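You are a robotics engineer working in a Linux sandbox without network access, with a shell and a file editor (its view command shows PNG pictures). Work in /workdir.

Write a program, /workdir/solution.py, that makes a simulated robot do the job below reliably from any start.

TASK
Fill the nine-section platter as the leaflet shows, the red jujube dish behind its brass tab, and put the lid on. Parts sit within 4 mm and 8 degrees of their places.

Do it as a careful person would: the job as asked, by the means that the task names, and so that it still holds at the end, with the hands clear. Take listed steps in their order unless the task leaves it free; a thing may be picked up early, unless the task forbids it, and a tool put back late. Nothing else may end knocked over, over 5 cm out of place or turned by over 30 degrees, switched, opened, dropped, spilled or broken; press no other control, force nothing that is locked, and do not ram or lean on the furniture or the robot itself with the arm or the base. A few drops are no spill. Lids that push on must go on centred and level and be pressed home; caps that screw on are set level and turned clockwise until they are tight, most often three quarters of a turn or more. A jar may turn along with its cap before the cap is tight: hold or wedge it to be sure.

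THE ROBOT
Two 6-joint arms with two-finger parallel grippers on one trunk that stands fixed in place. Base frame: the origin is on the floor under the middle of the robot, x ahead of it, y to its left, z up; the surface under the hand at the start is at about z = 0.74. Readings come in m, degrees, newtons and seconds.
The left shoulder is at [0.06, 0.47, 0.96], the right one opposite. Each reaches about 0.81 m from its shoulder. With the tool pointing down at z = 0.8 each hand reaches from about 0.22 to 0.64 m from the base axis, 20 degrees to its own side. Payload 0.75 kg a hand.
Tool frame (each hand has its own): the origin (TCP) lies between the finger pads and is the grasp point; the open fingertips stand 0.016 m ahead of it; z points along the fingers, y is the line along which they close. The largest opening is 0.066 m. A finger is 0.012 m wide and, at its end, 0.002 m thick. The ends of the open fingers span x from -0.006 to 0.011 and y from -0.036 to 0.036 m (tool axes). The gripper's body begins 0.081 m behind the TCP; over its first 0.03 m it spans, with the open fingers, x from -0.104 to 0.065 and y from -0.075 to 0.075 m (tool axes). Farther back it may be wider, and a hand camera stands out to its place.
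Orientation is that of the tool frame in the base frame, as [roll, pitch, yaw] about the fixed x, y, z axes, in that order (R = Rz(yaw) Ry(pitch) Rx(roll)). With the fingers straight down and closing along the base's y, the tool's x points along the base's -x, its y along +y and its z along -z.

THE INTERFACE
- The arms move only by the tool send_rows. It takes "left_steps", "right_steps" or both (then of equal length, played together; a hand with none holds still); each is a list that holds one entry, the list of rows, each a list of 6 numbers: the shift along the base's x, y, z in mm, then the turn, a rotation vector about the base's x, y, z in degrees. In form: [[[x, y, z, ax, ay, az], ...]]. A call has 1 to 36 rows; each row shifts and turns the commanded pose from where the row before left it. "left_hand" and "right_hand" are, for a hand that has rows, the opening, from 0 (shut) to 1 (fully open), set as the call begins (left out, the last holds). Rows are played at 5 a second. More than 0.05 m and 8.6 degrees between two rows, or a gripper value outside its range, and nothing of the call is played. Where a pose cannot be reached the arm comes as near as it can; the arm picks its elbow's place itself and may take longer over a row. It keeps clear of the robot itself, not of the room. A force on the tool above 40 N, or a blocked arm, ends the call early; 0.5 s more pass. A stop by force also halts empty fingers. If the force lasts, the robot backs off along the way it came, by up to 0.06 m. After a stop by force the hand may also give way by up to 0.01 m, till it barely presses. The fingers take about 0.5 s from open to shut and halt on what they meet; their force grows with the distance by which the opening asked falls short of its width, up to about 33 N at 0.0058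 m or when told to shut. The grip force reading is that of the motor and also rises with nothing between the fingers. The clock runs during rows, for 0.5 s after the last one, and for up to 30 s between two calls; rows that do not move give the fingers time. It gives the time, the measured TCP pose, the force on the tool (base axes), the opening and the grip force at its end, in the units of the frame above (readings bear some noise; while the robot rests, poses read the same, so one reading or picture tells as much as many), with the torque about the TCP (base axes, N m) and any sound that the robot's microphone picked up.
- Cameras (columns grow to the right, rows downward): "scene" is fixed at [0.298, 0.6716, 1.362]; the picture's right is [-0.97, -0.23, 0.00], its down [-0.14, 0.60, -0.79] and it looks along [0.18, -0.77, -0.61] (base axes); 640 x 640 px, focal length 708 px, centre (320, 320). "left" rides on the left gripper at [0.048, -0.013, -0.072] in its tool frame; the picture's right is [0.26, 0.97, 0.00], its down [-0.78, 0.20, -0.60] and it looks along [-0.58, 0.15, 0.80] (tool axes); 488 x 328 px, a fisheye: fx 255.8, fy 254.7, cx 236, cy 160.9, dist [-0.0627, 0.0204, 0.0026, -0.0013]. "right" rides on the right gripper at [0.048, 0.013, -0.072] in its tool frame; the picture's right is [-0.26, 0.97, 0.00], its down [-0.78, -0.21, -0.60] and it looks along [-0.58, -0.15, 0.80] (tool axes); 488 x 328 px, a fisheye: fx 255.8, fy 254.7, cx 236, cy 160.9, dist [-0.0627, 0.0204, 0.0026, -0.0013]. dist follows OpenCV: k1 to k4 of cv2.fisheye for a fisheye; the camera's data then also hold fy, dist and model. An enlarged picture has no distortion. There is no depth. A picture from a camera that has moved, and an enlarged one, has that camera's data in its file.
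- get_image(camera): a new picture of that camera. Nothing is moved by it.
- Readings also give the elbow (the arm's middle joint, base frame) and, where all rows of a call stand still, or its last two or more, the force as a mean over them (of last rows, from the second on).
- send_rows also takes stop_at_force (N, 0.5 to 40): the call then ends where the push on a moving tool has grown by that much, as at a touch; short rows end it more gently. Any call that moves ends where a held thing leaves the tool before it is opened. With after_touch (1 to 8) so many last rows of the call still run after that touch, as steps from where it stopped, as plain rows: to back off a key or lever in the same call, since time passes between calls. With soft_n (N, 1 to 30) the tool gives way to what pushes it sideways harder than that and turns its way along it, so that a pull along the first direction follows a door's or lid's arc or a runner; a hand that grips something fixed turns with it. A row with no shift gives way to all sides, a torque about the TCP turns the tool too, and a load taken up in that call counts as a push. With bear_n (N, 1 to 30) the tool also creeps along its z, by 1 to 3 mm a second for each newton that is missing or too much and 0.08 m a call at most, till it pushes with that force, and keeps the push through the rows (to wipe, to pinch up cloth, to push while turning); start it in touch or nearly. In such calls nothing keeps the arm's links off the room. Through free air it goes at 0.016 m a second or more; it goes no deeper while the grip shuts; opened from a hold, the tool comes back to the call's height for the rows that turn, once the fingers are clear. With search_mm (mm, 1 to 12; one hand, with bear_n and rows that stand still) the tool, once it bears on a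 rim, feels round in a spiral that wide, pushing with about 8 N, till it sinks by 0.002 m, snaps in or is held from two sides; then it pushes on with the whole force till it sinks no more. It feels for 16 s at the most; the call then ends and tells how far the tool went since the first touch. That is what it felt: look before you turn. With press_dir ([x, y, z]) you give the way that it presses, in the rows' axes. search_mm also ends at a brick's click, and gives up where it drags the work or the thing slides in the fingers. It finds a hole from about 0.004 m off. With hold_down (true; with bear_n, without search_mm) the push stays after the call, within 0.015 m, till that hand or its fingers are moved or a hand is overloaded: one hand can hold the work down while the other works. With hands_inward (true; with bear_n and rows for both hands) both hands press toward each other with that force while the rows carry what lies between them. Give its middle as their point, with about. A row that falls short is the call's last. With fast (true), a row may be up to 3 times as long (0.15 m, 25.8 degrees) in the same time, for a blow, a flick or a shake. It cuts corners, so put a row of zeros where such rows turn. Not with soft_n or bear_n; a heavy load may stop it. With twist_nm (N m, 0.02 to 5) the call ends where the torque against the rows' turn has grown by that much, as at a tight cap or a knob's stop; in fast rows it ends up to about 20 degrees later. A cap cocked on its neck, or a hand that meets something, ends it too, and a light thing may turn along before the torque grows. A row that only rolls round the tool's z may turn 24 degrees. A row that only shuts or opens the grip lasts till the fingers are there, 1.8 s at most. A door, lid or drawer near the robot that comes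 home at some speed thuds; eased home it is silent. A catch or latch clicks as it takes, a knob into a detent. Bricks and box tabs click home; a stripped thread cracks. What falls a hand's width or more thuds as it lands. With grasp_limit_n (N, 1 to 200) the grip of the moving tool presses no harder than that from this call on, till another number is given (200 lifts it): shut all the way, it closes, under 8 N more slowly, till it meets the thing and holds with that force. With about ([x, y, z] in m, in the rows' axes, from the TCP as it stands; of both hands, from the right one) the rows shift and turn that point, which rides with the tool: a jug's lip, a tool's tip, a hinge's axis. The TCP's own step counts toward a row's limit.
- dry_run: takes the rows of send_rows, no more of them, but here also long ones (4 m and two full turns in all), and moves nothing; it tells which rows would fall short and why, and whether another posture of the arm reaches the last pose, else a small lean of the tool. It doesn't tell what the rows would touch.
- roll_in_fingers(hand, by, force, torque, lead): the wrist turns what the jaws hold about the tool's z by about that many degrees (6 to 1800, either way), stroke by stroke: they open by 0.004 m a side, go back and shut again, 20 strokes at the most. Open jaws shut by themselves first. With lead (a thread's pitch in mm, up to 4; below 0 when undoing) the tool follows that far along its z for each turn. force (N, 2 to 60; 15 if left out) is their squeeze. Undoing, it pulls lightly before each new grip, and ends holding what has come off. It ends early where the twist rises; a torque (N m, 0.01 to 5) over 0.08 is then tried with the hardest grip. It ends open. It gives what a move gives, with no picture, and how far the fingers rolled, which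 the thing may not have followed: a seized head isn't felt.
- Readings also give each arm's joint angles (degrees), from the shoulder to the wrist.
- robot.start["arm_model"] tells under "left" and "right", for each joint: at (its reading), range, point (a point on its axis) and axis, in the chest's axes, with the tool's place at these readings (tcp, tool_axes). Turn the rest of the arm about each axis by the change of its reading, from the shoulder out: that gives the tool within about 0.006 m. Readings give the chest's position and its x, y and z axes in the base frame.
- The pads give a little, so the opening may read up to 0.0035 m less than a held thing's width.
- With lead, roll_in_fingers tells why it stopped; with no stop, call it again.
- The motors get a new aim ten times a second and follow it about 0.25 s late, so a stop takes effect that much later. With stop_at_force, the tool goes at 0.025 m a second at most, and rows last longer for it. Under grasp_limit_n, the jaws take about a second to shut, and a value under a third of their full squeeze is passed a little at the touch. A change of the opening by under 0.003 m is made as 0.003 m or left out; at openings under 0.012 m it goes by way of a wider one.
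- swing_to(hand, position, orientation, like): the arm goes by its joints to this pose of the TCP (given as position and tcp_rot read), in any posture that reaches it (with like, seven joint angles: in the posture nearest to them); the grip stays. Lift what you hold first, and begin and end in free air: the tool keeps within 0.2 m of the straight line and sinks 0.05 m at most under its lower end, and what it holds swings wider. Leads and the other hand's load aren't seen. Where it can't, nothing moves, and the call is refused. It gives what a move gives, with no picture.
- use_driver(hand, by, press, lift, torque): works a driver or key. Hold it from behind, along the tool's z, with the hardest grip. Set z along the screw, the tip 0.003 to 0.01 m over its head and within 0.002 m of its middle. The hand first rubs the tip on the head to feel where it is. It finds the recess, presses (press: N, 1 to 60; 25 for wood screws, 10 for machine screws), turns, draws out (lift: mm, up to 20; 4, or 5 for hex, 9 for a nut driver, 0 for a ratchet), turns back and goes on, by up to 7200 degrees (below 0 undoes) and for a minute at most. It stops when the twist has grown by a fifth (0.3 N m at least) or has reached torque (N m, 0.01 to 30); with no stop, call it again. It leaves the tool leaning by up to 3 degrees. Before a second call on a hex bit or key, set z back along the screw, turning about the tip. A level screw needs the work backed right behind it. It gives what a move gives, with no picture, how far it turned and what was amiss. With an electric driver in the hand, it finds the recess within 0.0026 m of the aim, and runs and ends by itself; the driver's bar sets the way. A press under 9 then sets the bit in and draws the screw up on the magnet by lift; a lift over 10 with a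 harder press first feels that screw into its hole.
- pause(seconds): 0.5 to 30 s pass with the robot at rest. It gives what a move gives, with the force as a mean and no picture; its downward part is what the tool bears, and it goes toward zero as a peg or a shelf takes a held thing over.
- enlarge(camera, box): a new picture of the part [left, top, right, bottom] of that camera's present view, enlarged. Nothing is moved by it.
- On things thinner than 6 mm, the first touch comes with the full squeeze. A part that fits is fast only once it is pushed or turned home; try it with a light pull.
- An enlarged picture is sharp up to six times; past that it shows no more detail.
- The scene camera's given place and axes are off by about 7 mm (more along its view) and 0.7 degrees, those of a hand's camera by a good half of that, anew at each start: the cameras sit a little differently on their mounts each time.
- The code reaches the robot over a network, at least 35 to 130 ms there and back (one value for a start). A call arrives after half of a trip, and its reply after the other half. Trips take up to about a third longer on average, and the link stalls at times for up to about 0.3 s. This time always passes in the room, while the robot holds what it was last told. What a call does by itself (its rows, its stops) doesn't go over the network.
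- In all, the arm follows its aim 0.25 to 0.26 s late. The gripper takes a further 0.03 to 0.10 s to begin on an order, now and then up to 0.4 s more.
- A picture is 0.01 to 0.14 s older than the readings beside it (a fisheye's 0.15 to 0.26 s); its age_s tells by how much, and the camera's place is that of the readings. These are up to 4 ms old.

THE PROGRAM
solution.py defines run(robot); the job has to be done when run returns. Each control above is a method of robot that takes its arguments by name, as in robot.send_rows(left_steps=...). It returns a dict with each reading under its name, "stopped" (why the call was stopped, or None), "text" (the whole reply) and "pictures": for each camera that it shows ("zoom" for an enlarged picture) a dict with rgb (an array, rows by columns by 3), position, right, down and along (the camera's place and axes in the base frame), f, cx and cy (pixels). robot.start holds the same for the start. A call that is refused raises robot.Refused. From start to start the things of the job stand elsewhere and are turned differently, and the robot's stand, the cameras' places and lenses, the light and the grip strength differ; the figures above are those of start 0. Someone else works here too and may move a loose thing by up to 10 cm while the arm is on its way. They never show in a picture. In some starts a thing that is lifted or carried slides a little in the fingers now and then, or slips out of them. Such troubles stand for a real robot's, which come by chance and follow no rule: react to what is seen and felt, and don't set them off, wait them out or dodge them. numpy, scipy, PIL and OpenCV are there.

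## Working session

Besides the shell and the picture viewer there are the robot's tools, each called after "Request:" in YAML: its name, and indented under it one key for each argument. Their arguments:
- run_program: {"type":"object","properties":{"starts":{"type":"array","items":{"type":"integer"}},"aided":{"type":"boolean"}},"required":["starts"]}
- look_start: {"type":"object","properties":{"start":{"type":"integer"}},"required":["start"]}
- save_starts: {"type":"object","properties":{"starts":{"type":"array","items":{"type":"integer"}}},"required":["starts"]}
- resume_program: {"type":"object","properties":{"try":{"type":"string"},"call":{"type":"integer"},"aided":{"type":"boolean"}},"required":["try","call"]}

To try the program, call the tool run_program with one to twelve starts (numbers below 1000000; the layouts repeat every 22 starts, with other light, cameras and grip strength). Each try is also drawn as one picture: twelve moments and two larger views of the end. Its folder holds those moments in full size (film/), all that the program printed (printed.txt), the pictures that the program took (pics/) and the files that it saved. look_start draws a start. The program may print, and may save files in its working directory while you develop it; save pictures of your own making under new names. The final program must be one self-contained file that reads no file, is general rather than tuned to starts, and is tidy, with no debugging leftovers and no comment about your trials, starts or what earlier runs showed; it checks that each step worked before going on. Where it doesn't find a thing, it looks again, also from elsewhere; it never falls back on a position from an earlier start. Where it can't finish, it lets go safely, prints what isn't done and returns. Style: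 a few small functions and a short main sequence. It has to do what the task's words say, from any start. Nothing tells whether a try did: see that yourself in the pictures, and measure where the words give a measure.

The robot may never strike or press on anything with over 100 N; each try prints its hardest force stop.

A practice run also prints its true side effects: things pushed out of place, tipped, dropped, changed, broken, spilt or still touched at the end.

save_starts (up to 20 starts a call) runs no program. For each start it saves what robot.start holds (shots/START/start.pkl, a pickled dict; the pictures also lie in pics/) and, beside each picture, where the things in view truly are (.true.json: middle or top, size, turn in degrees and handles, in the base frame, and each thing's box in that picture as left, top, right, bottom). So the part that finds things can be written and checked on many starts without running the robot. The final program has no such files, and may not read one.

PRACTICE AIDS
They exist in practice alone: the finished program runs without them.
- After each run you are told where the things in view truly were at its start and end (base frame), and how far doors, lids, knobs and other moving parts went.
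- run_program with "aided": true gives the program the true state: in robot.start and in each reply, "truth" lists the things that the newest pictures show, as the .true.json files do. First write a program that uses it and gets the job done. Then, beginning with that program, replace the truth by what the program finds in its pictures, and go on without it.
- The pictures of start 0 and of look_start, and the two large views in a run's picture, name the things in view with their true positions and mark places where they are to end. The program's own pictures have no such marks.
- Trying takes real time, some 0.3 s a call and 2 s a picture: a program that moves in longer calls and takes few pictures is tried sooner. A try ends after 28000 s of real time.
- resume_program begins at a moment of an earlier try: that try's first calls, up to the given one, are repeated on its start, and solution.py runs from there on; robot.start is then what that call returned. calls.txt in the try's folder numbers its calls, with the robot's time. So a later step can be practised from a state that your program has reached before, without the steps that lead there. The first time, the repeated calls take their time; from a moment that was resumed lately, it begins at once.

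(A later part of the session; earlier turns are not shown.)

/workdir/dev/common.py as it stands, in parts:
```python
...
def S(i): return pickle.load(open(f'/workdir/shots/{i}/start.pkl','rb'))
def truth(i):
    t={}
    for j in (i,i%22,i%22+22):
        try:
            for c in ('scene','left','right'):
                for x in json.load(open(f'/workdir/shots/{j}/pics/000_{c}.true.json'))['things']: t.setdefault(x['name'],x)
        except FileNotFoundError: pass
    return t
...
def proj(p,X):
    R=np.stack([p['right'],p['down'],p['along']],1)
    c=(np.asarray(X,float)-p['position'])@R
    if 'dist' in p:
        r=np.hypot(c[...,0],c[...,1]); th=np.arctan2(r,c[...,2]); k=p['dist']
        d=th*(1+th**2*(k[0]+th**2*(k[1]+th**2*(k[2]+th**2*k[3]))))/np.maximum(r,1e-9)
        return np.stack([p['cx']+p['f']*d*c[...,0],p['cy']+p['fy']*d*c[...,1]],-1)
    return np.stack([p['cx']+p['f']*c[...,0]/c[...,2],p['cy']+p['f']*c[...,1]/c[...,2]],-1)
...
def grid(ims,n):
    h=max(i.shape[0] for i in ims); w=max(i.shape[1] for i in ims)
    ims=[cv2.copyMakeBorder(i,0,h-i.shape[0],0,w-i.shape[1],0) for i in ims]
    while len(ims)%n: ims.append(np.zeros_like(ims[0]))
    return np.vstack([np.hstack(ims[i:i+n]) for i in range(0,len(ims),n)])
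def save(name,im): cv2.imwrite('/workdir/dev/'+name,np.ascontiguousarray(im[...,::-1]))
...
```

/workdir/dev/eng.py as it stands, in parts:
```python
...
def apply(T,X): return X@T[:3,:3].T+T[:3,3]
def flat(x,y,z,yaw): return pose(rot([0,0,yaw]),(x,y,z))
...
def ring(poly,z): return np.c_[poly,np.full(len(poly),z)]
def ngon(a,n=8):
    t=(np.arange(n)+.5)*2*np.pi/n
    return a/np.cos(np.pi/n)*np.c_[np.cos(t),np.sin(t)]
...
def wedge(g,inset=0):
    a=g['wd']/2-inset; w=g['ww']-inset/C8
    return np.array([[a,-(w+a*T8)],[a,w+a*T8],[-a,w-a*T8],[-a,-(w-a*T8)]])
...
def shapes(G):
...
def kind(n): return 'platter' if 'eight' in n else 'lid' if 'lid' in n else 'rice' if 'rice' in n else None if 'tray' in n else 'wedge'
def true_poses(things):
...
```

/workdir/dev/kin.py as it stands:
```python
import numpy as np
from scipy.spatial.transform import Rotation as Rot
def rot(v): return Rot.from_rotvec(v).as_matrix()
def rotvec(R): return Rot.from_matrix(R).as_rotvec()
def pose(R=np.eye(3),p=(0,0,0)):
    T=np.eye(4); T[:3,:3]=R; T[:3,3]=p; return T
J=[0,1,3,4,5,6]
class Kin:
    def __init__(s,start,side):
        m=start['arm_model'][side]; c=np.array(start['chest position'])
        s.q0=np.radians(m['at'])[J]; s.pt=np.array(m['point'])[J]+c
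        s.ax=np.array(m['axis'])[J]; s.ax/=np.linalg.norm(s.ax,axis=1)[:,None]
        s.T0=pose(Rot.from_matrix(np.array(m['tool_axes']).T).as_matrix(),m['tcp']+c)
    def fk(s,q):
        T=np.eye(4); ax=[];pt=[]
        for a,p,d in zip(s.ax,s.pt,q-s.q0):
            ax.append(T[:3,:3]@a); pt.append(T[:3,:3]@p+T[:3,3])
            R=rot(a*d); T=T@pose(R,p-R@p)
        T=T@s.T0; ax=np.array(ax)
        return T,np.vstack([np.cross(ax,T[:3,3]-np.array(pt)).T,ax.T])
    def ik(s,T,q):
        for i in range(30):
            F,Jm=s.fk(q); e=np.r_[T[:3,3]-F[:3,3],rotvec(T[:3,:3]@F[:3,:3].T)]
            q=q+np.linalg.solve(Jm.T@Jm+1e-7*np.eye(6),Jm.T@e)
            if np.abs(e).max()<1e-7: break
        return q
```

```bash
cd /workdir; cat dev/eng.py; cat dev/common.py
```

```text
import numpy as np, cv2
from scipy.spatial import ConvexHull
from kin import *
def apply(T,X): return X@T[:3,:3].T+T[:3,3]
def flat(x,y,z,yaw): return pose(rot([0,0,yaw]),(x,y,z))
def nudge(T,d): return pose(rot(d[3:])@T[:3,:3],T[:3,3]+d[:3])
def ring(poly,z): return np.c_[poly,np.full(len(poly),z)]
def ngon(a,n=8):
    t=(np.arange(n)+.5)*2*np.pi/n
    return a/np.cos(np.pi/n)*np.c_[np.cos(t),np.sin(t)]
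def loop(v): return list(zip(v,np.roll(v,-1,0)))
def hull(*v): return np.unique(ConvexHull(np.vstack(v)).equations.round(7),axis=0)
def prism(poly,z0,z1): return hull(ring(poly,z0),ring(poly,z1))
T8=np.tan(np.pi/8); C8=np.cos(np.pi/8)
def wedge(g,inset=0):
    a=g['wd']/2-inset; w=g['ww']-inset/C8
    return np.array([[a,-(w+a*T8)],[a,w+a*T8],[-a,w-a*T8],[-a,-(w-a*T8)]])
G=dict(wd=59,ww=23.8,wt=2,wh=40,wc=4,ra=29,rt=2,rh=56,A=104,sh=22,lo=95.8,li=94.3,lh=34,ls=98,lz=30,fl=7,rb=17,ro=33,ri=30.5,rw=1.2,tw=20,t1=120,tz=15,tz0=12,rc=5,
       La=104,Lb=97,Lh=45.5,Lt=53,kr=14,kz=79,lc=1.0)
def shapes(G):
    g={k:v/1000 for k,v in G.items()}; S={}
    for n,o,i,h in (('wedge',wedge(g),wedge(g,g['wt']),g['wh']),('rice',ngon(g['ra']),ngon(g['ra']-g['rt']),g['rh'])):
        S[n]=(loop(ring(o,h))+loop(ring(i,h))+loop(ring(o,g['wc']))+list(zip(ring(o,g['wc']),ring(o,h))),[prism(o,g['wc'],h)])
    e=loop(ring(ngon(g['A']),0))+loop(ring(ngon(g['A']),g['sh']))+loop(ring(ngon(g['lo']),g['lh']))+loop(ring(ngon(g['li']),g['lh']))+loop(ring(ngon(g['ri']),g['rb']))+loop(ring(ngon(g['ro']),g['rb']))
    e+=list(zip(ring(ngon(g['A']),0),ring(ngon(g['A']),g['sh'])))+loop(ring(ngon(g['li']),g['fl']))+loop(ring(ngon(g['ri']),g['fl']))+loop(ring(ngon(g['ro']),g['fl']))
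    e+=loop(ring(ngon(g['ls']),g['sh']))+loop(ring(ngon(g['ls']),g['lz']))
    s=[]
    for k in range(8):
        seg=lambda a,b:np.vstack([ngon(a)[[k-1,k]],ngon(b)[[k-1,k]]])
        u=ngon(1)[k]*C8; v=np.array([-u[1],u[0]])*g['rw']; a,b=ngon(g['ro'])[k],ngon(g['li'])[k]
        rib=np.array([a+v,b+v,b-v,a-v])
        s+=[hull(ring(seg(g['li'],g['lo']),g['lh']),ring(seg(g['li'],g['ls']),g['lz']),ring(seg(g['li'],g['ls']),0)),prism(seg(g['li'],g['A']),0,g['sh']),prism(seg(g['ri'],g['ro']),0,g['rb']),prism(rib,0,g['rb'])]
        e+=loop(ring(rib,g['rb']))[::2]+loop(ring(rib,g['fl']))[::2]
    tab=np.array([[g['A'],-g['tw']],[g['t1'],-g['tw']],[g['t1'],g['tw']],[g['A'],g['tw']]])
    S['platter']=(e+loop(ring(tab,g['tz'])),s+[prism(tab,g['tz0'],g['tz']),prism(ngon(g['li']),0,g['fl'])])
    o=ngon(g['La'])
    S['lid']=(loop(ring(o,0))+loop(ring(o,g['Lh']))+loop(ring(ngon(g['Lb']),g['Lt']))+list(zip(ring(o,0),ring(o,g['Lh'])))+loop(ring(ngon(g['kr'],16),g['kz']-g['lc'])),
        [hull(ring(o,0),ring(o,g['Lh']),ring(ngon(g['Lb']),g['Lt'])),prism(ngon(g['kr'],16),g['kz']-.012,g['kz']-g['lc'])])
    return {k:(np.array(e),s) for k,(e,s) in S.items()}
def kind(n): return 'platter' if 'eight' in n else 'lid' if 'lid' in n else 'rice' if 'rice' in n else None if 'tray' in n else 'wedge'
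def true_poses(things):
    out={}
    for t in things:
        k=kind(t['name'])
        if not k: continue
        T=flat(*t['centre'][:2],t['foot_top_z'][0],np.radians(t['yaw']-90))
        if k=='platter': T=T@pose(p=(-0.008,0,0))
        out[t['name']]=T
    return out
class View:
    def __init__(s,p):
        s.rgb=p['rgb']; s.f=p['f']; s.c=np.array([p['cx'],p['cy']])-0.5
        s.T=pose(Rot.from_matrix(np.c_[p['right'],p['down'],p['along']]).as_matrix(),p['position'])
        a=s.rgb.astype(np.float32); s.img=cv2.GaussianBlur(a,(0,0),0.6); s.gain=1/(cv2.GaussianBlur(a.mean(2),(0,0),8)+15); s.mask=np.ones(s.rgb.shape[:2],np.uint8)
    def px(s,X):
        c=(X-s.T[:3,3])@s.T[:3,:3]
        return s.c+s.f*c[...,:2]/np.maximum(c[...,2:],1e-3)
    def at(s,img,uv):
        uv=uv.astype(np.float32); 
        return cv2.remap(img,uv.reshape(len(uv),-1,2),None,cv2.INTER_LINEAR,borderMode=cv2.BORDER_REPLICATE).reshape(uv.shape[:-1]+img.shape[2:])
def hidden(X,eye,bodies):
    out=np.zeros(len(X),bool)
    for T,solids in bodies:
        Ti=np.linalg.inv(T); a=apply(Ti,X); d=apply(Ti,eye)-a
        for P in solids:
            num=-(a@P[:,:3].T+P[:,3]+0.0003); den=d@P[:,:3].T+1e-12; t=num/den
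            out|=np.where(den<0,t,0).max(1).clip(0)<np.where(den>0,t,1).min(1).clip(None,1)
    return out
def pieces(v,T,edges,bodies,L=10):
    E=apply(T,edges); n=np.clip(np.linalg.norm(np.diff(v.px(E),axis=1)[:,0],axis=1)/L,1,25).astype(int)
    i=np.repeat(np.arange(len(E)),n); t=np.concatenate([(np.arange(k)+.5)/k for k in n])
    d=(E[i,1]-E[i,0]); X=E[i,0]+t[:,None]*d; d=d/n[i,None]
    uv=v.px(X); ok=(uv>4).all(1)&(uv<v.rgb.shape[0]-5).all(1)&((X-v.T[:3,3])@v.T[:3,2]>0.02)
    ok[ok]=v.mask[uv[ok,1].astype(int),uv[ok,0].astype(int)]>0
    ok[ok]=~hidden(X[ok],v.T[:3,3],bodies)
    return X[ok],d[ok],i[ok],t[ok]
def profiles(v,X,d,s):
    uv=v.px(X); tg=v.px(X+d/2)-v.px(X-d/2); n=np.c_[-tg[:,1],tg[:,0]]; n/=np.linalg.norm(n,axis=1)[:,None]+1e-9
    pts=uv[:,None,None]+n[:,None,None]*s[None,:,None,None]+tg[:,None,None]*np.linspace(-.4,.4,5)[None,None,:,None]
    pr=v.at(v.img,pts).mean(2); pr=cv2.sepFilter2D(pr,-1,cv2.getGaussianKernel(9,0.4/(s[1]-s[0])),np.ones(1)); r=np.linalg.norm(np.gradient(pr,s,axis=1),axis=2)*v.at(v.gain,pts[:,:,2])
    return uv,n,r*(v.at(v.mask,pts[:,:,2])>0)
def jac(v,X,n,origin):
    c=(X-v.T[:3,3])@v.T[:3,:3]
    g=(np.c_[n,-(n*c[:,:2]).sum(1)/c[:,2]]*(v.f/c[:,2:]))@v.T[:3,:3].T
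    return np.c_[g,np.cross(X-origin,g)]
def match(r,s,at,sig):
    w=np.exp(-.5*((s-at[:,None])/sig)**2)*r; tot=w.sum(1)+1e-9
    m=(w*s).sum(1)/tot; conf=tot/(tot+0.5)
    return m,conf
def peaks(r):
    top=np.zeros_like(r); k=(r[:,1:-1]>=r[:,:-2])&(r[:,1:-1]>r[:,2:]); a=r[:,1:-1]
    top[:,1:-1]=k*a**2/(a**2+0.05**2)*np.sqrt(a/(a+0.15))*3
    return top
def refine(v,poses,SH,kinds,cam_sig,obj_sig,sigs=(6,4,2.5,1.5,1)):
    names=list(poses); N=6+6*len(names); prior=1/np.concatenate([cam_sig]+[obj_sig]*len(names))**2; total=np.zeros(N)
    for sig in sigs:
        bodies=[(poses[n],SH[kinds[n]][1]) for n in names]; s=np.arange(-3*sig-2,3*sig+2.01,0.5 if sig>2 else 0.25)
        Js,Rs,info=[],[],[]
        for j,nm in enumerate(names):
            X,d,ei,t=pieces(v,poses[nm],SH[kinds[nm]][0],bodies)
            if not len(X): continue
            uv,n,r=profiles(v,X,d,s); Jm=np.zeros((len(X),N)); Jm[:,:6]=-jac(v,X,n,v.T[:3,3]); Jm[:,6+6*j:12+6*j]=jac(v,X,n,poses[nm][:3,3])
            Js.append(Jm); Rs.append(peaks(r)); info.append((nm,X,uv,n,ei,t))
        Jm=np.vstack(Js); r=np.vstack(Rs); x=np.zeros(N)
        for it in range(8):
            m,w=match(r,s,Jm@x,sig); w=w/sig**2/2
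            x=np.linalg.solve(Jm.T@(w[:,None]*Jm)+np.diag(prior),Jm.T@(w*m)-prior*total)
        total+=x; v.T=nudge(v.T,x[:6])
        for j,nm in enumerate(names): poses[nm]=nudge(poses[nm],x[6+6*j:12+6*j])
    return total,info,m-Jm@x,w*2*sig**2
def overlay(v,poses,SH,kinds,scale=2):
    im=cv2.resize((255*(v.rgb/255.)**0.7).astype(np.uint8),None,fx=scale,fy=scale,interpolation=cv2.INTER_CUBIC)
    bodies=[(poses[n],SH[kinds[n]][1]) for n in poses]
    for nm in poses:
        X,d,_,_=pieces(v,poses[nm],SH[kinds[nm]][0],bodies,8)
        for a,b in zip(v.px(X-d*.2),v.px(X+d*.2)):
            cv2.line(im,tuple((((a+.5)*scale-.5)*16).astype(int)),tuple((((b+.5)*scale-.5)*16).astype(int)),(0,255,255),1,cv2.LINE_AA,4)
    return im
FING=np.array([[9.7,-1,13.3],[.25,-1,13.3],[9.7,.9,13.3],[15,12.1,-12.7],[-12.4,2.3,-22.7],[20,20,-30],[21,33,-43],[-19,4,-50],[-19,4,-70],[19,40,-60],[-19,40,-70]])/1000
def fingers(w): return [(FING+[0,w/2,0])*[1,s,1] for s in(1,-1)]
def mask_fingers(v,tool,w,grow=5):
    for F in fingers(w):
        h=cv2.convexHull(v.px(apply(tool,F)).astype(np.int32)); cv2.fillConvexPoly(v.mask,h,0); cv2.polylines(v.mask,[h],True,0,2*grow)
def calibrate(v,w):
    E=np.vstack([F[[[0,1],[2,3],[1,4]]] for F in fingers(w)])
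    for R,step in((16,1.5),(4,.5),(1.5,.15)):
        X,dd,ei,t=pieces(v,np.eye(4),E,[],6); s=np.arange(-70,70.1,.5); uv,n,r=profiles(v,X,dd,s)
        r=cv2.sepFilter2D(np.minimum(r,.2).astype(np.float32),-1,cv2.getGaussianKernel(21,step*3),np.ones(1)); Jm=-jac(v,X,n,0)[:,:3]
        D=np.stack(np.meshgrid(*[np.arange(-R,R+.01,step)/1000]*3),-1).reshape(-1,3)
        sc=r[np.arange(len(X)),np.clip(np.round(2*D@Jm.T+140),0,280).astype(int)].mean(1); v.T[:3,3]+=D[sc.argmax()]
    return v.T,sc.max()
def oriented(v,blur=2.0,n=12):
    gx,gy=cv2.Sobel(v.img,cv2.CV_32F,1,0)/8,cv2.Sobel(v.img,cv2.CV_32F,0,1)/8; out=[]
    y,x=np.mgrid[-6:7,-6:7]
    for a in np.arange(n)*np.pi/n:
        c,s=float(np.cos(a)),float(np.sin(a)); k=np.exp(-.5*((x*c+y*s)/0.6)**2-.5*((y*c-x*s)/3.0)**2)
        g=cv2.filter2D(gx*c+gy*s,-1,(k/k.sum()).astype(np.float32)); out.append(np.sqrt((g*g).sum(2))*v.gain)
    out=np.array(out); out=np.maximum(out-np.roll(out,n//2,0),0); out=out/(out+0.06)
    res=[]
    for o in out:
        o=cv2.GaussianBlur(cv2.dilate(o,np.ones((3,3))),(0,0),blur); o=o-0.7*cv2.GaussianBlur(o,(0,0),12)
        res.append(o*v.mask)
    res=np.array(res); res[:,[0,-1]]=0; res[:,:,[0,-1]]=0
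    return res
def score(v,O,X,d,Ts):
    A=np.linalg.inv(v.T)@Ts; A=A.astype(np.float32)
    def px(P):
        c=A[:,:3,:3]@P.T.astype(np.float32)+A[:,:3,3:]; return np.float32(v.f)*c[:,:2]/np.maximum(c[:,2:],1e-3)+v.c[:,None].astype(np.float32)
    a=px(X); t=px(X+d*.1)-a
    k=np.round(np.arctan2(t[:,0],-t[:,1])*len(O)/np.pi).astype(int)%len(O); a=np.clip(np.round(a),0,O.shape[1]-1).astype(int)
    return O[k,a[:,1],a[:,0]].mean(1)
import pickle, json, numpy as np, cv2
def S(i): return pickle.load(open(f'/workdir/shots/{i}/start.pkl','rb'))
def truth(i):
    t={}
    for j in (i,i%22,i%22+22):
        try:
            for c in ('scene','left','right'):
                for x in json.load(open(f'/workdir/shots/{j}/pics/000_{c}.true.json'))['things']: t.setdefault(x['name'],x)
        except FileNotFoundError: pass
    return t
def loadpic(path):
    p=json.load(open(path[:-4]+'.json'))
    for k in ('position','right','down','along','dist'):
        if k in p: p[k]=np.array(p[k])
    p['rgb']=cv2.imread(path)[...,::-1].copy()
    return p
def proj(p,X):
    R=np.stack([p['right'],p['down'],p['along']],1)
    c=(np.asarray(X,float)-p['position'])@R
    if 'dist' in p:
        r=np.hypot(c[...,0],c[...,1]); th=np.arctan2(r,c[...,2]); k=p['dist']
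        d=th*(1+th**2*(k[0]+th**2*(k[1]+th**2*(k[2]+th**2*k[3]))))/np.maximum(r,1e-9)
        return np.stack([p['cx']+p['f']*d*c[...,0],p['cy']+p['fy']*d*c[...,1]],-1)
    return np.stack([p['cx']+p['f']*c[...,0]/c[...,2],p['cy']+p['f']*c[...,1]/c[...,2]],-1)
def topview(p,z=0.74,x=(0.0,0.95),y=(-0.65,0.55),res=0.003):
    xs=np.arange(x[1],x[0],-res); ys=np.arange(y[1],y[0],-res)
    X=np.stack(np.broadcast_arrays(xs[:,None],ys[None,:],z),-1)
    uv=proj(p,X).astype(np.float32)
    return cv2.remap(p['rgb'],uv[...,0],uv[...,1],cv2.INTER_LINEAR)
def grid(ims,n):
    h=max(i.shape[0] for i in ims); w=max(i.shape[1] for i in ims)
    ims=[cv2.copyMakeBorder(i,0,h-i.shape[0],0,w-i.shape[1],0) for i in ims]
    while len(ims)%n: ims.append(np.zeros_like(ims[0]))
    return np.vstack([np.hstack(ims[i:i+n]) for i in range(0,len(ims),n)])
def save(name,im): cv2.imwrite('/workdir/dev/'+name,np.ascontiguousarray(im[...,::-1]))
def undist(p,f=247.1,c=243.5,n=488):
    """fisheye picture -> pinhole picture like an enlarged one"""
    if 'dist' not in p: return p
    u,v=np.meshgrid(np.arange(n),np.arange(n)); d=np.stack([(u-c)/f,(v-c)/f,np.ones_like(u,float)],-1)
    R=np.stack([p['right'],p['down'],p['along']],1)
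    uv=(proj(p,p['position']+d@R.T)-0.5).astype(np.float32)
    q={k:p[k] for k in('position','right','down','along')}; q.update(f=f,cx=c+.5,cy=c+.5,rgb=cv2.remap(p['rgb'],uv[...,0],uv[...,1],cv2.INTER_CUBIC))
    return q
def toolpose(r,h):
    from scipy.spatial.transform import Rotation as Rot
    T=np.eye(4); T[:3,:3]=Rot.from_euler('xyz',r[h+'_tcp_rot'],degrees=True).as_matrix(); T[:3,3]=r[h+'_position']; return T
```

View /workdir/start0/pics/000_scene.png

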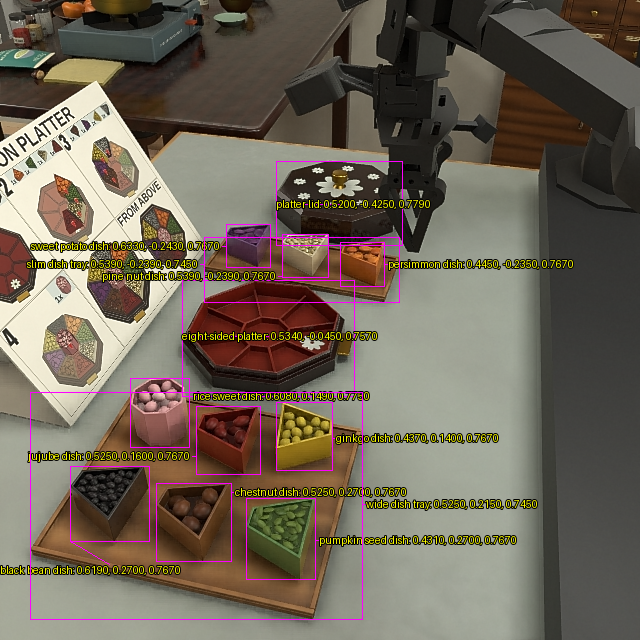

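```bash
cd /workdir/dev; cat t10.py; python -c "
from common import *
t=truth(0)
for k,v in t.items(): print(k,{a:b for a,b in v.items() if a!='name'})
s=S(0); print(s['text'][:3000]); print(s['arm_model']['right'])
"
```

```text
from common import *; from eng import *
import time
np.set_printoptions(precision=1,suppress=True,linewidth=170)
SH=shapes(G); data=[]; ims=[]
for i in (0,2,3,4,6,7):
    log,mv,tr=pickle.load(open(f'../runs/005_start{i}/log.pkl','rb')); M={}
    for t,h,p,r,_ in log:
        if h=='scene': continue
        v=View(p); T=toolpose(r,h)
        if t=='cal1.0': v.T=np.linalg.inv(T)@v.T; M[h],_=calibrate(v,r[h+'_grip_width'])
        if t.startswith('cal'): continue
        t0=time.time()
        v.T=T@M[h]; mask_fingers(v,T,r[h+'_grip_width']); P=true_poses(truth(i).values()); kinds={n:kind(n) for n in P}
        bodies=[(P[n],SH[kinds[n]][1]) for n in P]; pc=[pieces(v,P[n],SH[kinds[n]][0],bodies,20) for n in P]
        X=np.vstack([a[0] for a in pc]); d=np.vstack([a[1] for a in pc]); O=oriented(v)
        for R,st in((7,.7),(1.5,.3)):
            g=np.arange(-R,R+.01,st); D=np.radians(np.stack(np.meshgrid(g,g,g[::2]),-1).reshape(-1,3))@v.T[:3,:3].T
            Ts=np.tile(np.eye(4),(len(D),1,1)); Ts[:,:3,:3]=rot(D); Ts[:,:3,3]=v.T[:3,3]-Ts[:,:3,:3]@v.T[:3,3]
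            sc=score(v,O,X,d,Ts); v.T=np.linalg.inv(Ts[sc.argmax()])@v.T
        tot,info,res,w=refine(v,P,SH,kinds,np.r_[[.01]*3,[.04]*3],np.r_[.0005,.0005,.0001,.001,.001,.008],sigs=(6,4,3,2,1.5,1,1))
        Tt=v.T@np.linalg.inv(M[h]); e=np.r_[(Tt-T)[:3,3]*1000,np.degrees(rotvec(Tt[:3,:3]@T[:3,:3].T))]
        if i in(0,2,4): print(i,h,t,e,len(w),round((w>.5).mean(),2),round(time.time()-t0,1))
        data.append((i,h,t,v,P,T,Tt,r,(w>.5).mean()))
        if i==2 and t!='p2': ims.append(overlay(v,P,SH,kinds,1))
pickle.dump(data,open('fits.pkl','wb'))
save('a.png',grid(ims,4))
eight-sided platter {'centre': [0.534, -0.045, 0.757], 'size': [0.208, 0.224, 0.034], 'yaw': -87.0, 'tilt': 0, 'foot_top_z': [0.74, 0.774], 'box': [182, 280, 354, 396]}
jujube dish {'centre': [0.525, 0.16, 0.767], 'size': [0.072, 0.059, 0.04], 'yaw': -87.0, 'tilt': 0, 'foot_top_z': [0.747, 0.787], 'box': [196, 406, 260, 474]}
pine nut dish {'centre': [0.539, -0.239, 0.767], 'size': [0.072, 0.059, 0.04], 'yaw': -96.0, 'tilt': 0, 'foot_top_z': [0.747, 0.787], 'box': [282, 234, 328, 277]}
pumpkin seed dish {'centre': [0.431, 0.27, 0.767], 'size': [0.072, 0.059, 0.04], 'yaw': -88.0, 'tilt': 0, 'foot_top_z': [0.747, 0.787], 'box': [246, 498, 315, 579]}
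persimmon dish {'centre': [0.445, -0.235, 0.767], 'size': [0.072, 0.059, 0.04], 'yaw': -89.0, 'tilt': 0, 'foot_top_z': [0.747, 0.787], 'box': [340, 242, 384, 286]}
black bean dish {'centre': [0.619, 0.27, 0.767], 'size': [0.072, 0.059, 0.04], 'yaw': -94.0, 'tilt': 0, 'foot_top_z': [0.747, 0.787], 'box': [70, 466, 149, 541]}
ginkgo dish {'centre': [0.437, 0.14, 0.767], 'size': [0.072, 0.059, 0.04], 'yaw': 100.0, 'tilt': 0, 'foot_top_z': [0.747, 0.787], 'box': [276, 402, 332, 470]}
sweet potato dish {'centre': [0.633, -0.243, 0.767], 'size': [0.072, 0.059, 0.04], 'yaw': -89.0, 'tilt': 0, 'foot_top_z': [0.747, 0.787], 'box': [226, 224, 270, 267]}
chestnut dish {'centre': [0.525, 0.27, 0.767], 'size': [0.072, 0.059, 0.04], 'yaw': -94.0, 'tilt': 0, 'foot_top_z': [0.747, 0.787], 'box': [156, 483, 231, 561]}
rice sweet dish {'centre': [0.608, 0.149, 0.775], 'size': [0.058, 0.058, 0.056], 'yaw': 152.0, 'tilt': 0, 'foot_top_z': [0.747, 0.803], 'box': [130, 378, 189, 447]}
platter lid {'centre': [0.52, -0.425, 0.779], 'size': [0.208, 0.208, 0.079], 'yaw': -90.0, 'tilt': 0, 'foot_top_z': [0.74, 0.819], 'box': [276, 161, 402, 245]}
slim dish tray {'centre': [0.539, -0.239, 0.745], 'size': [0.115, 0.29, 0.011], 'yaw': -92.0, 'tilt': 0, 'foot_top_z': [0.74, 0.751], 'box': [204, 237, 399, 302]}
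wide dish tray {'centre': [0.525, 0.215, 0.745], 'size': [0.24, 0.29, 0.011], 'yaw': -90.0, 'tilt': 0, 'foot_top_z': [0.74, 0.751], 'box': [30, 392, 362, 619]}
clock: 0.0
left_position: [0.3409, 0.0954, 1.0428]
left_tcp_rot: [179.5, -0.4, 179.9]
left_force: [0.9, 0.0, -0.3]
left_ft_torque: [0.04, 0.02, 0.0]
left_grip_width: 0.066
left_grasp_force: 0.1
left_joint angles: [53.1, 23.0, 0.0, 61.3, 0.1, 96.4, 52.9]
left_elbow: [0.1629, 0.3321, 1.2129]
right_position: [0.3799, -0.2548, 1.0355]
right_tcp_rot: [-179.7, -0.5, -179.9]
right_force: [-0.3, -0.5, -0.5]
right_ft_torque: [0.01, 0.01, -0.03]
right_grip_width: 0.066
right_grasp_force: 0.0
right_joint angles: [33.9, 5.5, 0.0, 87.9, 0.0, 87.3, 33.8]
right_elbow: [0.1329, -0.4212, 1.253]
chest position: [0.0001, 0.0002, 0.96]
chest axes: [[1.0, -0.0002, 0.0], [0.0002, 1.0, 0.0], [0.0, 0.0, 1.0]]
{'at': [33.93, 5.53, 0.0, 87.85, 0.03, 87.26, 33.77], 'range': [[-175.0, 175.0], [-104.0, 70.0], [0.0, 0.0], [2.0, 178.0], [-175.0, 175.0], [-105.0, 126.0], [-175.0, 175.0]], 'point': [[0.06, -0.47, -0.048], [0.06, -0.47, 0.0], [0.06, -0.47, 0.0], [0.1332, -0.4208, 0.2929], [0.2988, -0.3093, 0.2811], [0.3816, -0.2536, 0.2752], [0.3806, -0.2542, 0.1704]], 'axis': [[0.0, 0.0, 1.0], [-0.5582, 0.8297, 0.0], [0.0, 0.0, 0.0], [-0.5582, 0.8297, 0.0], [0.8282, 0.5573, -0.0589], [-0.5582, 0.8297, 0.0005], [-0.0095, -0.0058, -0.9999]], 'slides': [False, False, False, False, False, False, False], 'tcp': [0.3798, -0.2548, 0.0755], 'tool_axes': [[-1.0, -0.002, 0.0088], [-0.0021, 1.0, -0.0057], [-0.0087, -0.0058, -0.9999]]}
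```

```bash
cd /workdir/dev; cat > t12.py <<'E'
from common import *
ims=[]
for i in (0,1,2,3,5,8):
    p=S(i)['pictures']['scene']; im=(255*(p['rgb']/255.)**0.55).astype(np.uint8).copy()
    print(i,np.round(p['position'],2))
    for x,z,c in((0.17,0.74,(255,0,0)),(0.17,0.83,(0,255,0))):
        for y in np.arange(-.6,.61,.05):
            u=proj(p,[x,y,z]); cv2.circle(im,tuple(np.round(u).astype(int).tolist()),2,c,-1)
    ims.append(cv2.resize(im,(480,480),interpolation=cv2.INTER_AREA))
save('a.png',grid(ims,3))
E
python t12.py
```

```text
0 [0.3  0.67 1.36]
1 [ 0.24 -0.83  1.44]
2 [-0.14  1.    1.96]
3 [-0.18 -0.82  1.77]
5 [0.24 0.59 1.5 ]
8 [0.02 0.84 1.66]
```

View /workdir/dev/a.png

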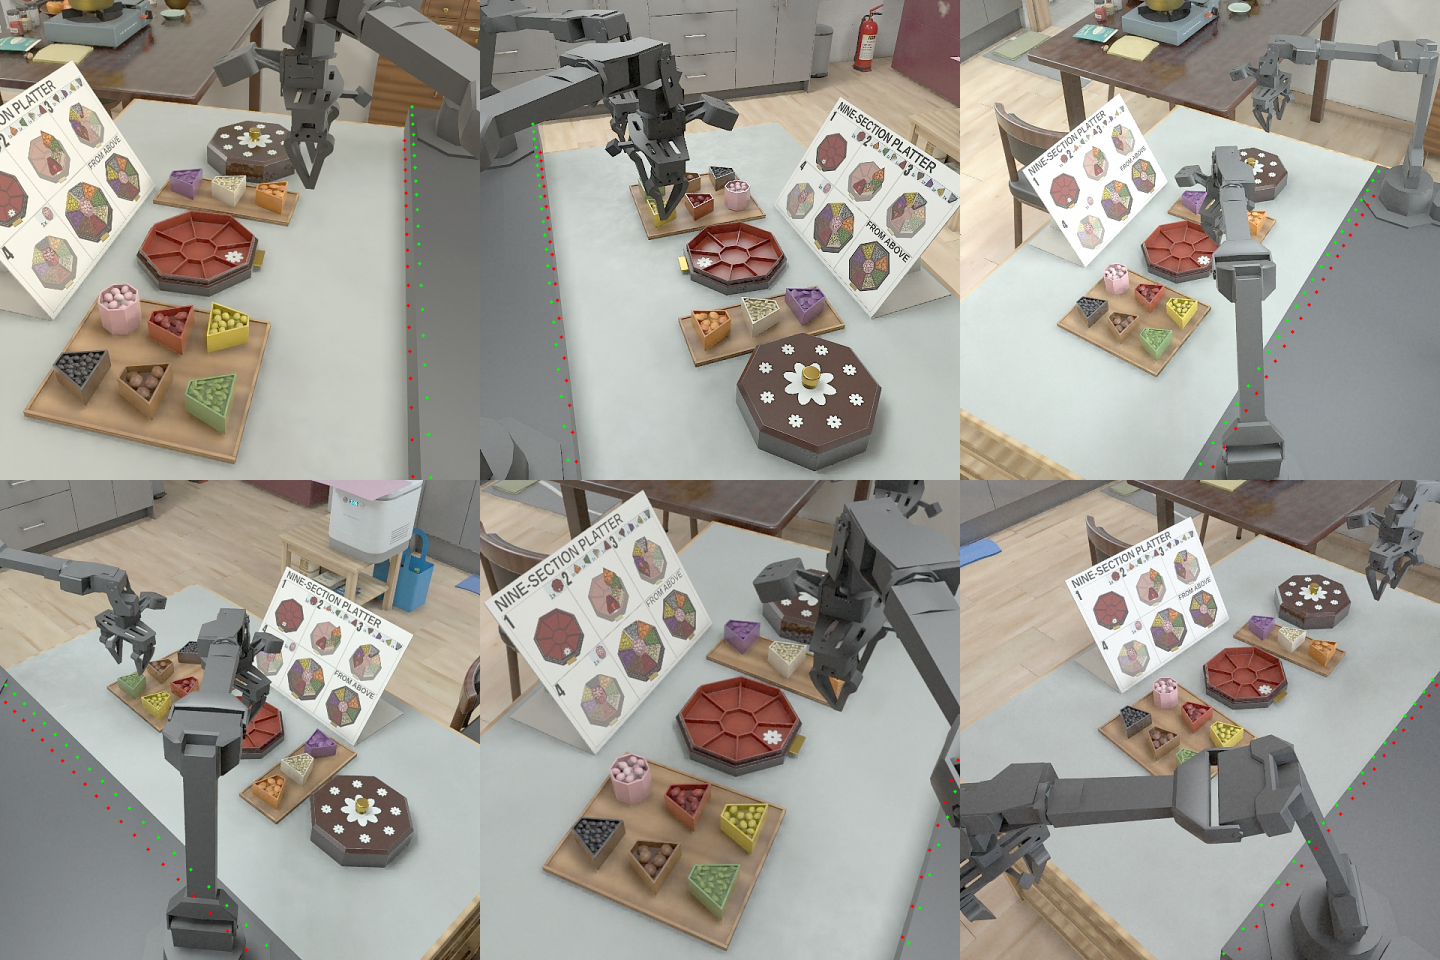

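```bash
cd /workdir/dev; cat > t13.py <<'E'
from common import *; from eng import *
from scipy.spatial.transform import Rotation as Rot
SH={'left':np.array([.06,.47,.96]),'right':np.array([.06,-.47,.96])}
def joints(T,S):
    w=T[...,:3,3]-0.2*T[...,:3,2]-S; d=np.linalg.norm(w,axis=-1); a,b=.306,.30
    q1=np.arctan2(w[...,1],w[...,0]); q2=-np.arcsin(w[...,2]/d)-np.arccos(np.clip((a*a+d*d-b*b)/(2*a*d),-1,1)); q3=np.arccos(np.clip((d*d-a*a-b*b)/(2*a*b),-1,1))
    F=Rot.from_euler('ZY',np.stack([q1,q2+q3+np.pi/2],-1))
    return np.c_[q1,q2,q3,(F.inv()*Rot.from_matrix(T[...,:3,:3])).as_euler('ZYZ')],d
BODY=np.array([[65,30,-70],[65,-30,-70],[25,75,-81],[25,-75,-81],[-25,75,-81],[-25,-75,-81],[-104,45,-81],[-104,-45,-81],[-135,45,-120],[-135,-45,-120]])/1000
def ok(T,S,D=.585):
    q,d=joints(T,S); B=T[:,None,:3,3]+BODY@T[:,:3,:3].transpose(0,2,1)
    clear=(B[...,2]>np.where(B[...,0]<.19,.842,.808)).all(1); q=np.degrees(q)
    return (d<D)&(q[:,4]>15)&(q[:,4]<120)&(abs(q[:,3])<130)&(abs(q[:,5])<165)&clear
def grasps(turns,leans,h):
    L=[(t,l) for t in turns for l in leans]
    return np.array([pose(Rot.from_euler('ZY',[t,180-l],degrees=True).as_matrix(),(0,0,h)) for t,l in L]),np.array(L)
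ORD=['jujube','pine nut','pumpkin seed','persimmon','black bean','ginkgo','sweet potato','chestnut']
import sys
for ML in (20,30):
  LE=[l for l in (0,10,-10,15,-15,20,-20,25,-25,30,-30) if abs(l)<=ML]
  for X,dy in((.31,0),(.33,0),(.35,0),(.37,0),(.39,0),(.33,.02),(.35,.02)):
    cnt={}
    for i in range(22):
        P=true_poses(truth(i).values()); pl=P['eight-sided platter'].copy(); pl[0,3]=X; pl[1,3]+=np.clip(-pl[1,3],-dy,dy)
        for k,n in enumerate(ORD+['rice sweet']):
            if n+' dish' not in P: continue
            if k<8: Sl=pl@flat(0,0,0,k*np.pi/4)@pose(p=(.063,0,.009)); g,L=grasps((90,-90),LE,.043)
            else: Sl=pl@pose(p=(0,0,.009)); g,L=grasps(range(0,360,45),LE,.059)
            a={h:ok(P[n+' dish']@g,SH[h]) for h in SH}; b={h:ok(Sl@g,SH[h]) for h in SH}
            own='left' if P[n+' dish'][1,3]>0 else 'right'
            r='direct' if any((a[h]&b[h]).any() for h in SH) else 'stage' if b[own].any() else 'hand' if any(b[h].any() for h in SH) else 'NONE'
            cnt.setdefault(n,{}).setdefault(r,0); cnt[n][r]+=1
    print(ML,X,dy,' | '.join(n[:5]+' '+','.join(f'{r[0]}{c}' for r,c in sorted(v.items())) for n,v in cnt.items()))
E
python t13.py
```

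```text
20 0.31 0 jujub d21,s1 | pine  d22 | pumpk d5,h17 | persi d22 | black h1,s21 | ginkg d22 | sweet d10,s12 | chest d22 | rice  d10,s12
20 0.33 0 jujub d21,s1 | pine  d22 | pumpk d5,h17 | persi d22 | black h4,s18 | ginkg d22 | sweet d9,s13 | chest d22 | rice  d10,s12
20 0.35 0 jujub d21,s1 | pine  d22 | pumpk d5,h17 | persi d22 | black h4,s18 | ginkg d22 | sweet d9,h3,s10 | chest d22 | rice  d10,s12
20 0.37 0 jujub d21,s1 | pine  d22 | pumpk d5,h17 | persi d22 | black h8,s14 | ginkg d22 | sweet d9,h5,s8 | chest d22 | rice  d10,s12
20 0.39 0 jujub d21,s1 | pine  d22 | pumpk h22 | persi d22 | black h14,s8 | ginkg d22 | sweet d9,h5,s8 | chest d22 | rice  d10,h2,s10
20 0.33 0.02 jujub d21,s1 | pine  d22 | pumpk d8,h14 | persi d22 | black s22 | ginkg d22 | sweet d9,s13 | chest d22 | rice  d10,s12
20 0.35 0.02 jujub d21,s1 | pine  d22 | pumpk d6,h16 | persi d22 | black h3,s19 | ginkg d22 | sweet d9,s13 | chest d22 | rice  d10,s12
30 0.31 0 jujub d22 | pine  d22 | pumpk d7,h15 | persi d22 | black s22 | ginkg d22 | sweet d14,s8 | chest d22 | rice  d20,s2
30 0.33 0 jujub d22 | pine  d22 | pumpk d6,h16 | persi d22 | black s22 | ginkg d22 | sweet d13,s9 | chest d22 | rice  d20,s2
30 0.35 0 jujub d22 | pine  d22 | pumpk d5,h17 | persi d22 | black s22 | ginkg d22 | sweet d13,s9 | chest d22 | rice  d20,s2
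30 0.37 0 jujub d22 | pine  d22 | pumpk d5,h17 | persi d22 | black h4,s18 | ginkg d22 | sweet d13,s9 | chest d22 | rice  d20,s2
30 0.39 0 jujub d22 | pine  d22 | pumpk d5,h17 | persi d22 | black h4,s18 | ginkg d22 | sweet d13,h4,s5 | chest d22 | rice  d20,s2
30 0.33 0.02 jujub d22 | pine  d22 | pumpk d15,h7 | persi d22 | black s22 | ginkg d22 | sweet d13,s9 | chest d22 | rice  d20,s2
30 0.35 0.02 jujub d22 | pine  d22 | pumpk d10,h12 | persi d22 | black s22 | ginkg d22 | sweet d13,s9 | chest d22 | rice  d20,s2
```

```bash
cd /workdir/dev; cat > t14.py <<'E'
from common import *; from eng import *
np.set_printoptions(precision=1,suppress=True,linewidth=170)
D=pickle.load(open('fits.pkl','rb')); res=[]; offs=[]
for i in (0,2,3,4,6,7):
  for h in ('left','right'):
    K=Kin(S(i),h); A=[];b=[];tags=[]
    for j,hh,t,v,P,T,Tt,r,sup in D:
        if (j,hh)!=(i,h) or sup<.55: continue
        q=K.ik(T,np.radians(r[h+'_joint angles'])[J]); _,Jm=K.fk(q)
        e=np.r_[(Tt-T)[:3,3],rotvec(Tt[:3,:3]@T[:3,:3].T)]
        cam=v.T[:3,3]-T[:3,3]; C=np.vstack([np.cross(T[:3,:3].T,-cam).T,T[:3,:3]])
        A.append(np.c_[Jm,C]); b.append(e); tags.append(t)
    W=np.tile([1/.001]*3+[1/.006]*3,len(A)); A=np.vstack(A); b=np.concatenate(b)
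    pr=1/np.radians([2,2,2,3,3,3,.5,.5,.5])
    x=np.linalg.lstsq(np.vstack([A*W[:,None],np.diag(pr)]),np.r_[b*W,np.zeros(9)],rcond=None)[0]
    r=(b-A@x).reshape(-1,6)*([1000]*3+[57.3]*3); res.append(r); offs.append(np.degrees(x))
    print(i,h,np.degrees(x),len(r),'rms',np.sqrt((r**2).mean(0)))
print(np.sqrt((np.vstack(res)**2).mean(0)),np.abs(np.vstack(res)).max(0)); print(np.mean(offs,0),np.std(offs,0))
E
python t14.py
```

```text
0 left [-0.4  1.  -1.9 -0.   3.3  1.8  0.3 -0.1  0.3] 6 rms [0.9 1.  0.9 0.2 0.2 0.1]
0 right [-0.7  0.4 -0.9  1.3  1.6  3.5 -0.2  0.2 -0.3] 7 rms [0.7 0.9 1.2 0.3 0.2 0.2]
2 left [ 0.9 -1.   1.3 -0.5 -1.9  1.   0.1 -0.1  0.2] 6 rms [1.1 1.9 2.5 0.4 0.3 0.1]
2 right [-0.6  1.  -1.8  0.5  3.   0.3 -0.1  0.3 -0.2] 7 rms [1.  1.9 1.7 0.3 0.4 0.2]
3 left [ 0.4 -0.5  0.7 -0.2 -1.1  8.6  0.  -0.2  0.1] 6 rms [0.8 1.7 1.7 0.2 0.1 0.1]
3 right [ 0.2  1.1 -2.  -1.1  2.8 -0.1 -0.   0.5 -0.4] 7 rms [1.  1.1 1.3 0.3 0.2 0.2]
4 left [-0.4  0.2 -0.6  0.9  0.9 -0.5  0.1  0.1  0.5] 6 rms [0.8 1.2 1.1 0.2 0.2 0.3]
4 right [ 1.2 -0.2  0.3 -2.3 -1.   2.8  0.1  0.1 -0.3] 7 rms [0.7 0.9 0.8 0.4 0.2 0.1]
6 left [-0.8 -0.2 -0.3  2.3  0.8  2.  -0.1  0.2  0.5] 6 rms [1.  0.8 0.6 0.2 0.2 0.1]
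6 right [-0.3 -0.1  0.1  1.  -0.  -0.4  0.  -0.  -0.2] 7 rms [0.4 0.5 0.6 0.3 0.2 0.1]
7 left [-0.8  0.3 -0.7  1.8  1.1 -2.7  0.1 -0.2  0.4] 6 rms [0.6 0.8 1.  0.2 0.2 0.1]
7 right [ 0.1 -1.4  2.1  0.9 -3.1 -1.1  0.3 -0.1 -0.4] 7 rms [1.  1.3 1.2 0.5 0.5 0.1]
[0.8 1.2 1.3 0.3 0.3 0.1] [2.4 3.4 5.6 1.  1.2 0.5]
[-0.1  0.1 -0.3  0.4  0.5  1.3  0.1  0.1  0. ] [0.6 0.8 1.2 1.2 2.  2.8 0.1 0.2 0.3]
```

```bash
cd /workdir/dev; cat > t15.py <<'E'
from common import *; from eng import *
np.set_printoptions(precision=2,suppress=True,linewidth=170)
D=pickle.load(open('fits.pkl','rb')); g={k:v/1000 for k,v in G.items()}; SH=shapes(G); C={}
for j,hh,t,v,P,T,Tt,r,sup in D:
    if sup<.55: continue
    bodies=[(P[n],SH[kind(n)][1]) for n in P]
    a=v.rgb.reshape(-1,3).astype(float)
    for n in P:
        if kind(n) not in('wedge','rice'): continue
        poly,h=(wedge(g),.04) if kind(n)=='wedge' else (ngon(.029),.056)
        X=np.vstack([ring((poly*(1-u)+np.roll(poly,1,0)*u)*s,h) for u in np.arange(0,1,.1) for s in np.linspace(.2,.95,8)])
        X=apply(P[n],X); uv=v.px(X); ok=(uv>2).all(1)&(uv<485).all(1)
        ok[ok]=v.mask[uv[ok,1].astype(int),uv[ok,0].astype(int)]>0
        if ok.mean()<.6: continue
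        c=v.at(v.img,uv[ok][:,None])[:,0].mean(0)
        C.setdefault(n,[]).append(np.r_[np.log(c[0]/c[1]),np.log(c[2]/c[1]),np.log(c.mean()/np.percentile(a.mean(1),80)),np.log(c.mean()/128),j,hh=='left'])
im=np.full((700,700,3),255,np.uint8)
col={'jujube':(160,0,0),'pine n':(200,190,140),'pumpki':(0,160,0),'persim':(255,130,0),'black ':(0,0,0),'ginkgo':(220,210,0),'sweet ':(130,0,180),'chestn':(120,70,30),'rice s':(255,130,200)}
for n,c in C.items():
    c=np.array(c); print(n.ljust(18),len(c),np.median(c,0)[:4],c.std(0)[:4],c.min(0)[:4],c.max(0)[:4])
    for x in c: cv2.circle(im,(int(200+x[0]*400),int(200-x[1]*400)),3,col[n[:6]],-1)
save('a.png',im)
E
python t15.py
```

```text
jujube dish        21 [ 0.92 -0.13 -1.02 -0.86] [0.13 0.04 0.21 0.27] [ 0.65 -0.25 -1.72 -1.48] [ 1.24 -0.09 -0.93 -0.47]
pumpkin seed dish  25 [-0.23 -0.62 -0.7  -0.45] [0.03 0.11 0.23 0.24] [-0.26 -0.71 -1.43 -1.12] [-0.14 -0.34 -0.44 -0.03]
black bean dish    18 [ 0.03 -0.02 -1.27 -1.05] [0.03 0.02 0.34 0.44] [-0.06 -0.05 -1.87 -1.8 ] [ 0.07  0.01 -0.88 -0.41]
ginkgo dish        23 [ 0.11 -0.98 -0.29 -0.08] [0.02 0.1  0.14 0.17] [ 0.05 -1.24 -0.78 -0.54] [ 0.14 -0.81 -0.22  0.19]
chestnut dish      26 [ 0.42 -0.38 -1.19 -0.93] [0.09 0.09 0.18 0.26] [ 0.18 -0.46 -1.59 -1.47] [ 0.46 -0.16 -0.92 -0.44]
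pine nut dish      31 [ 0.07 -0.28 -0.27  0.03] [0.03 0.03 0.18 0.21] [ 0.02 -0.34 -0.61 -0.51] [ 0.12 -0.22  0.04  0.36]
persimmon dish     28 [ 0.55 -0.66 -0.57 -0.28] [0.06 0.1  0.26 0.27] [ 0.4  -0.85 -1.09 -0.83] [ 0.64 -0.53 -0.16  0.11]
sweet potato dish  25 [ 0.36  0.44 -0.64 -0.4 ] [0.08 0.08 0.23 0.29] [ 0.22  0.29 -1.25 -1.09] [ 0.48  0.54 -0.5  -0.05]
rice sweet dish    26 [ 0.25  0.02 -0.09  0.09] [0.04 0.01 0.07 0.14] [ 0.15 -0.01 -0.22 -0.05] [0.3  0.04 0.06 0.44]
nine-section platter leaflet 5 [ 0.14 -0.17 -0.81 -0.68] [0.18 0.16 0.18 0.14] [-0.14 -0.42 -0.9  -0.75] [ 0.34 -0.03 -0.46 -0.43]Traceback (most recent call last):
  File "/workdir/dev/t15.py", line 21, in <module>
    for x in c: cv2.circle(im,(int(200+x[0]*400),int(200-x[1]*400)),3,col[n[:6]],-1)
                                                                      ~~~^^^^^^^
KeyError: 'nine-s'
```

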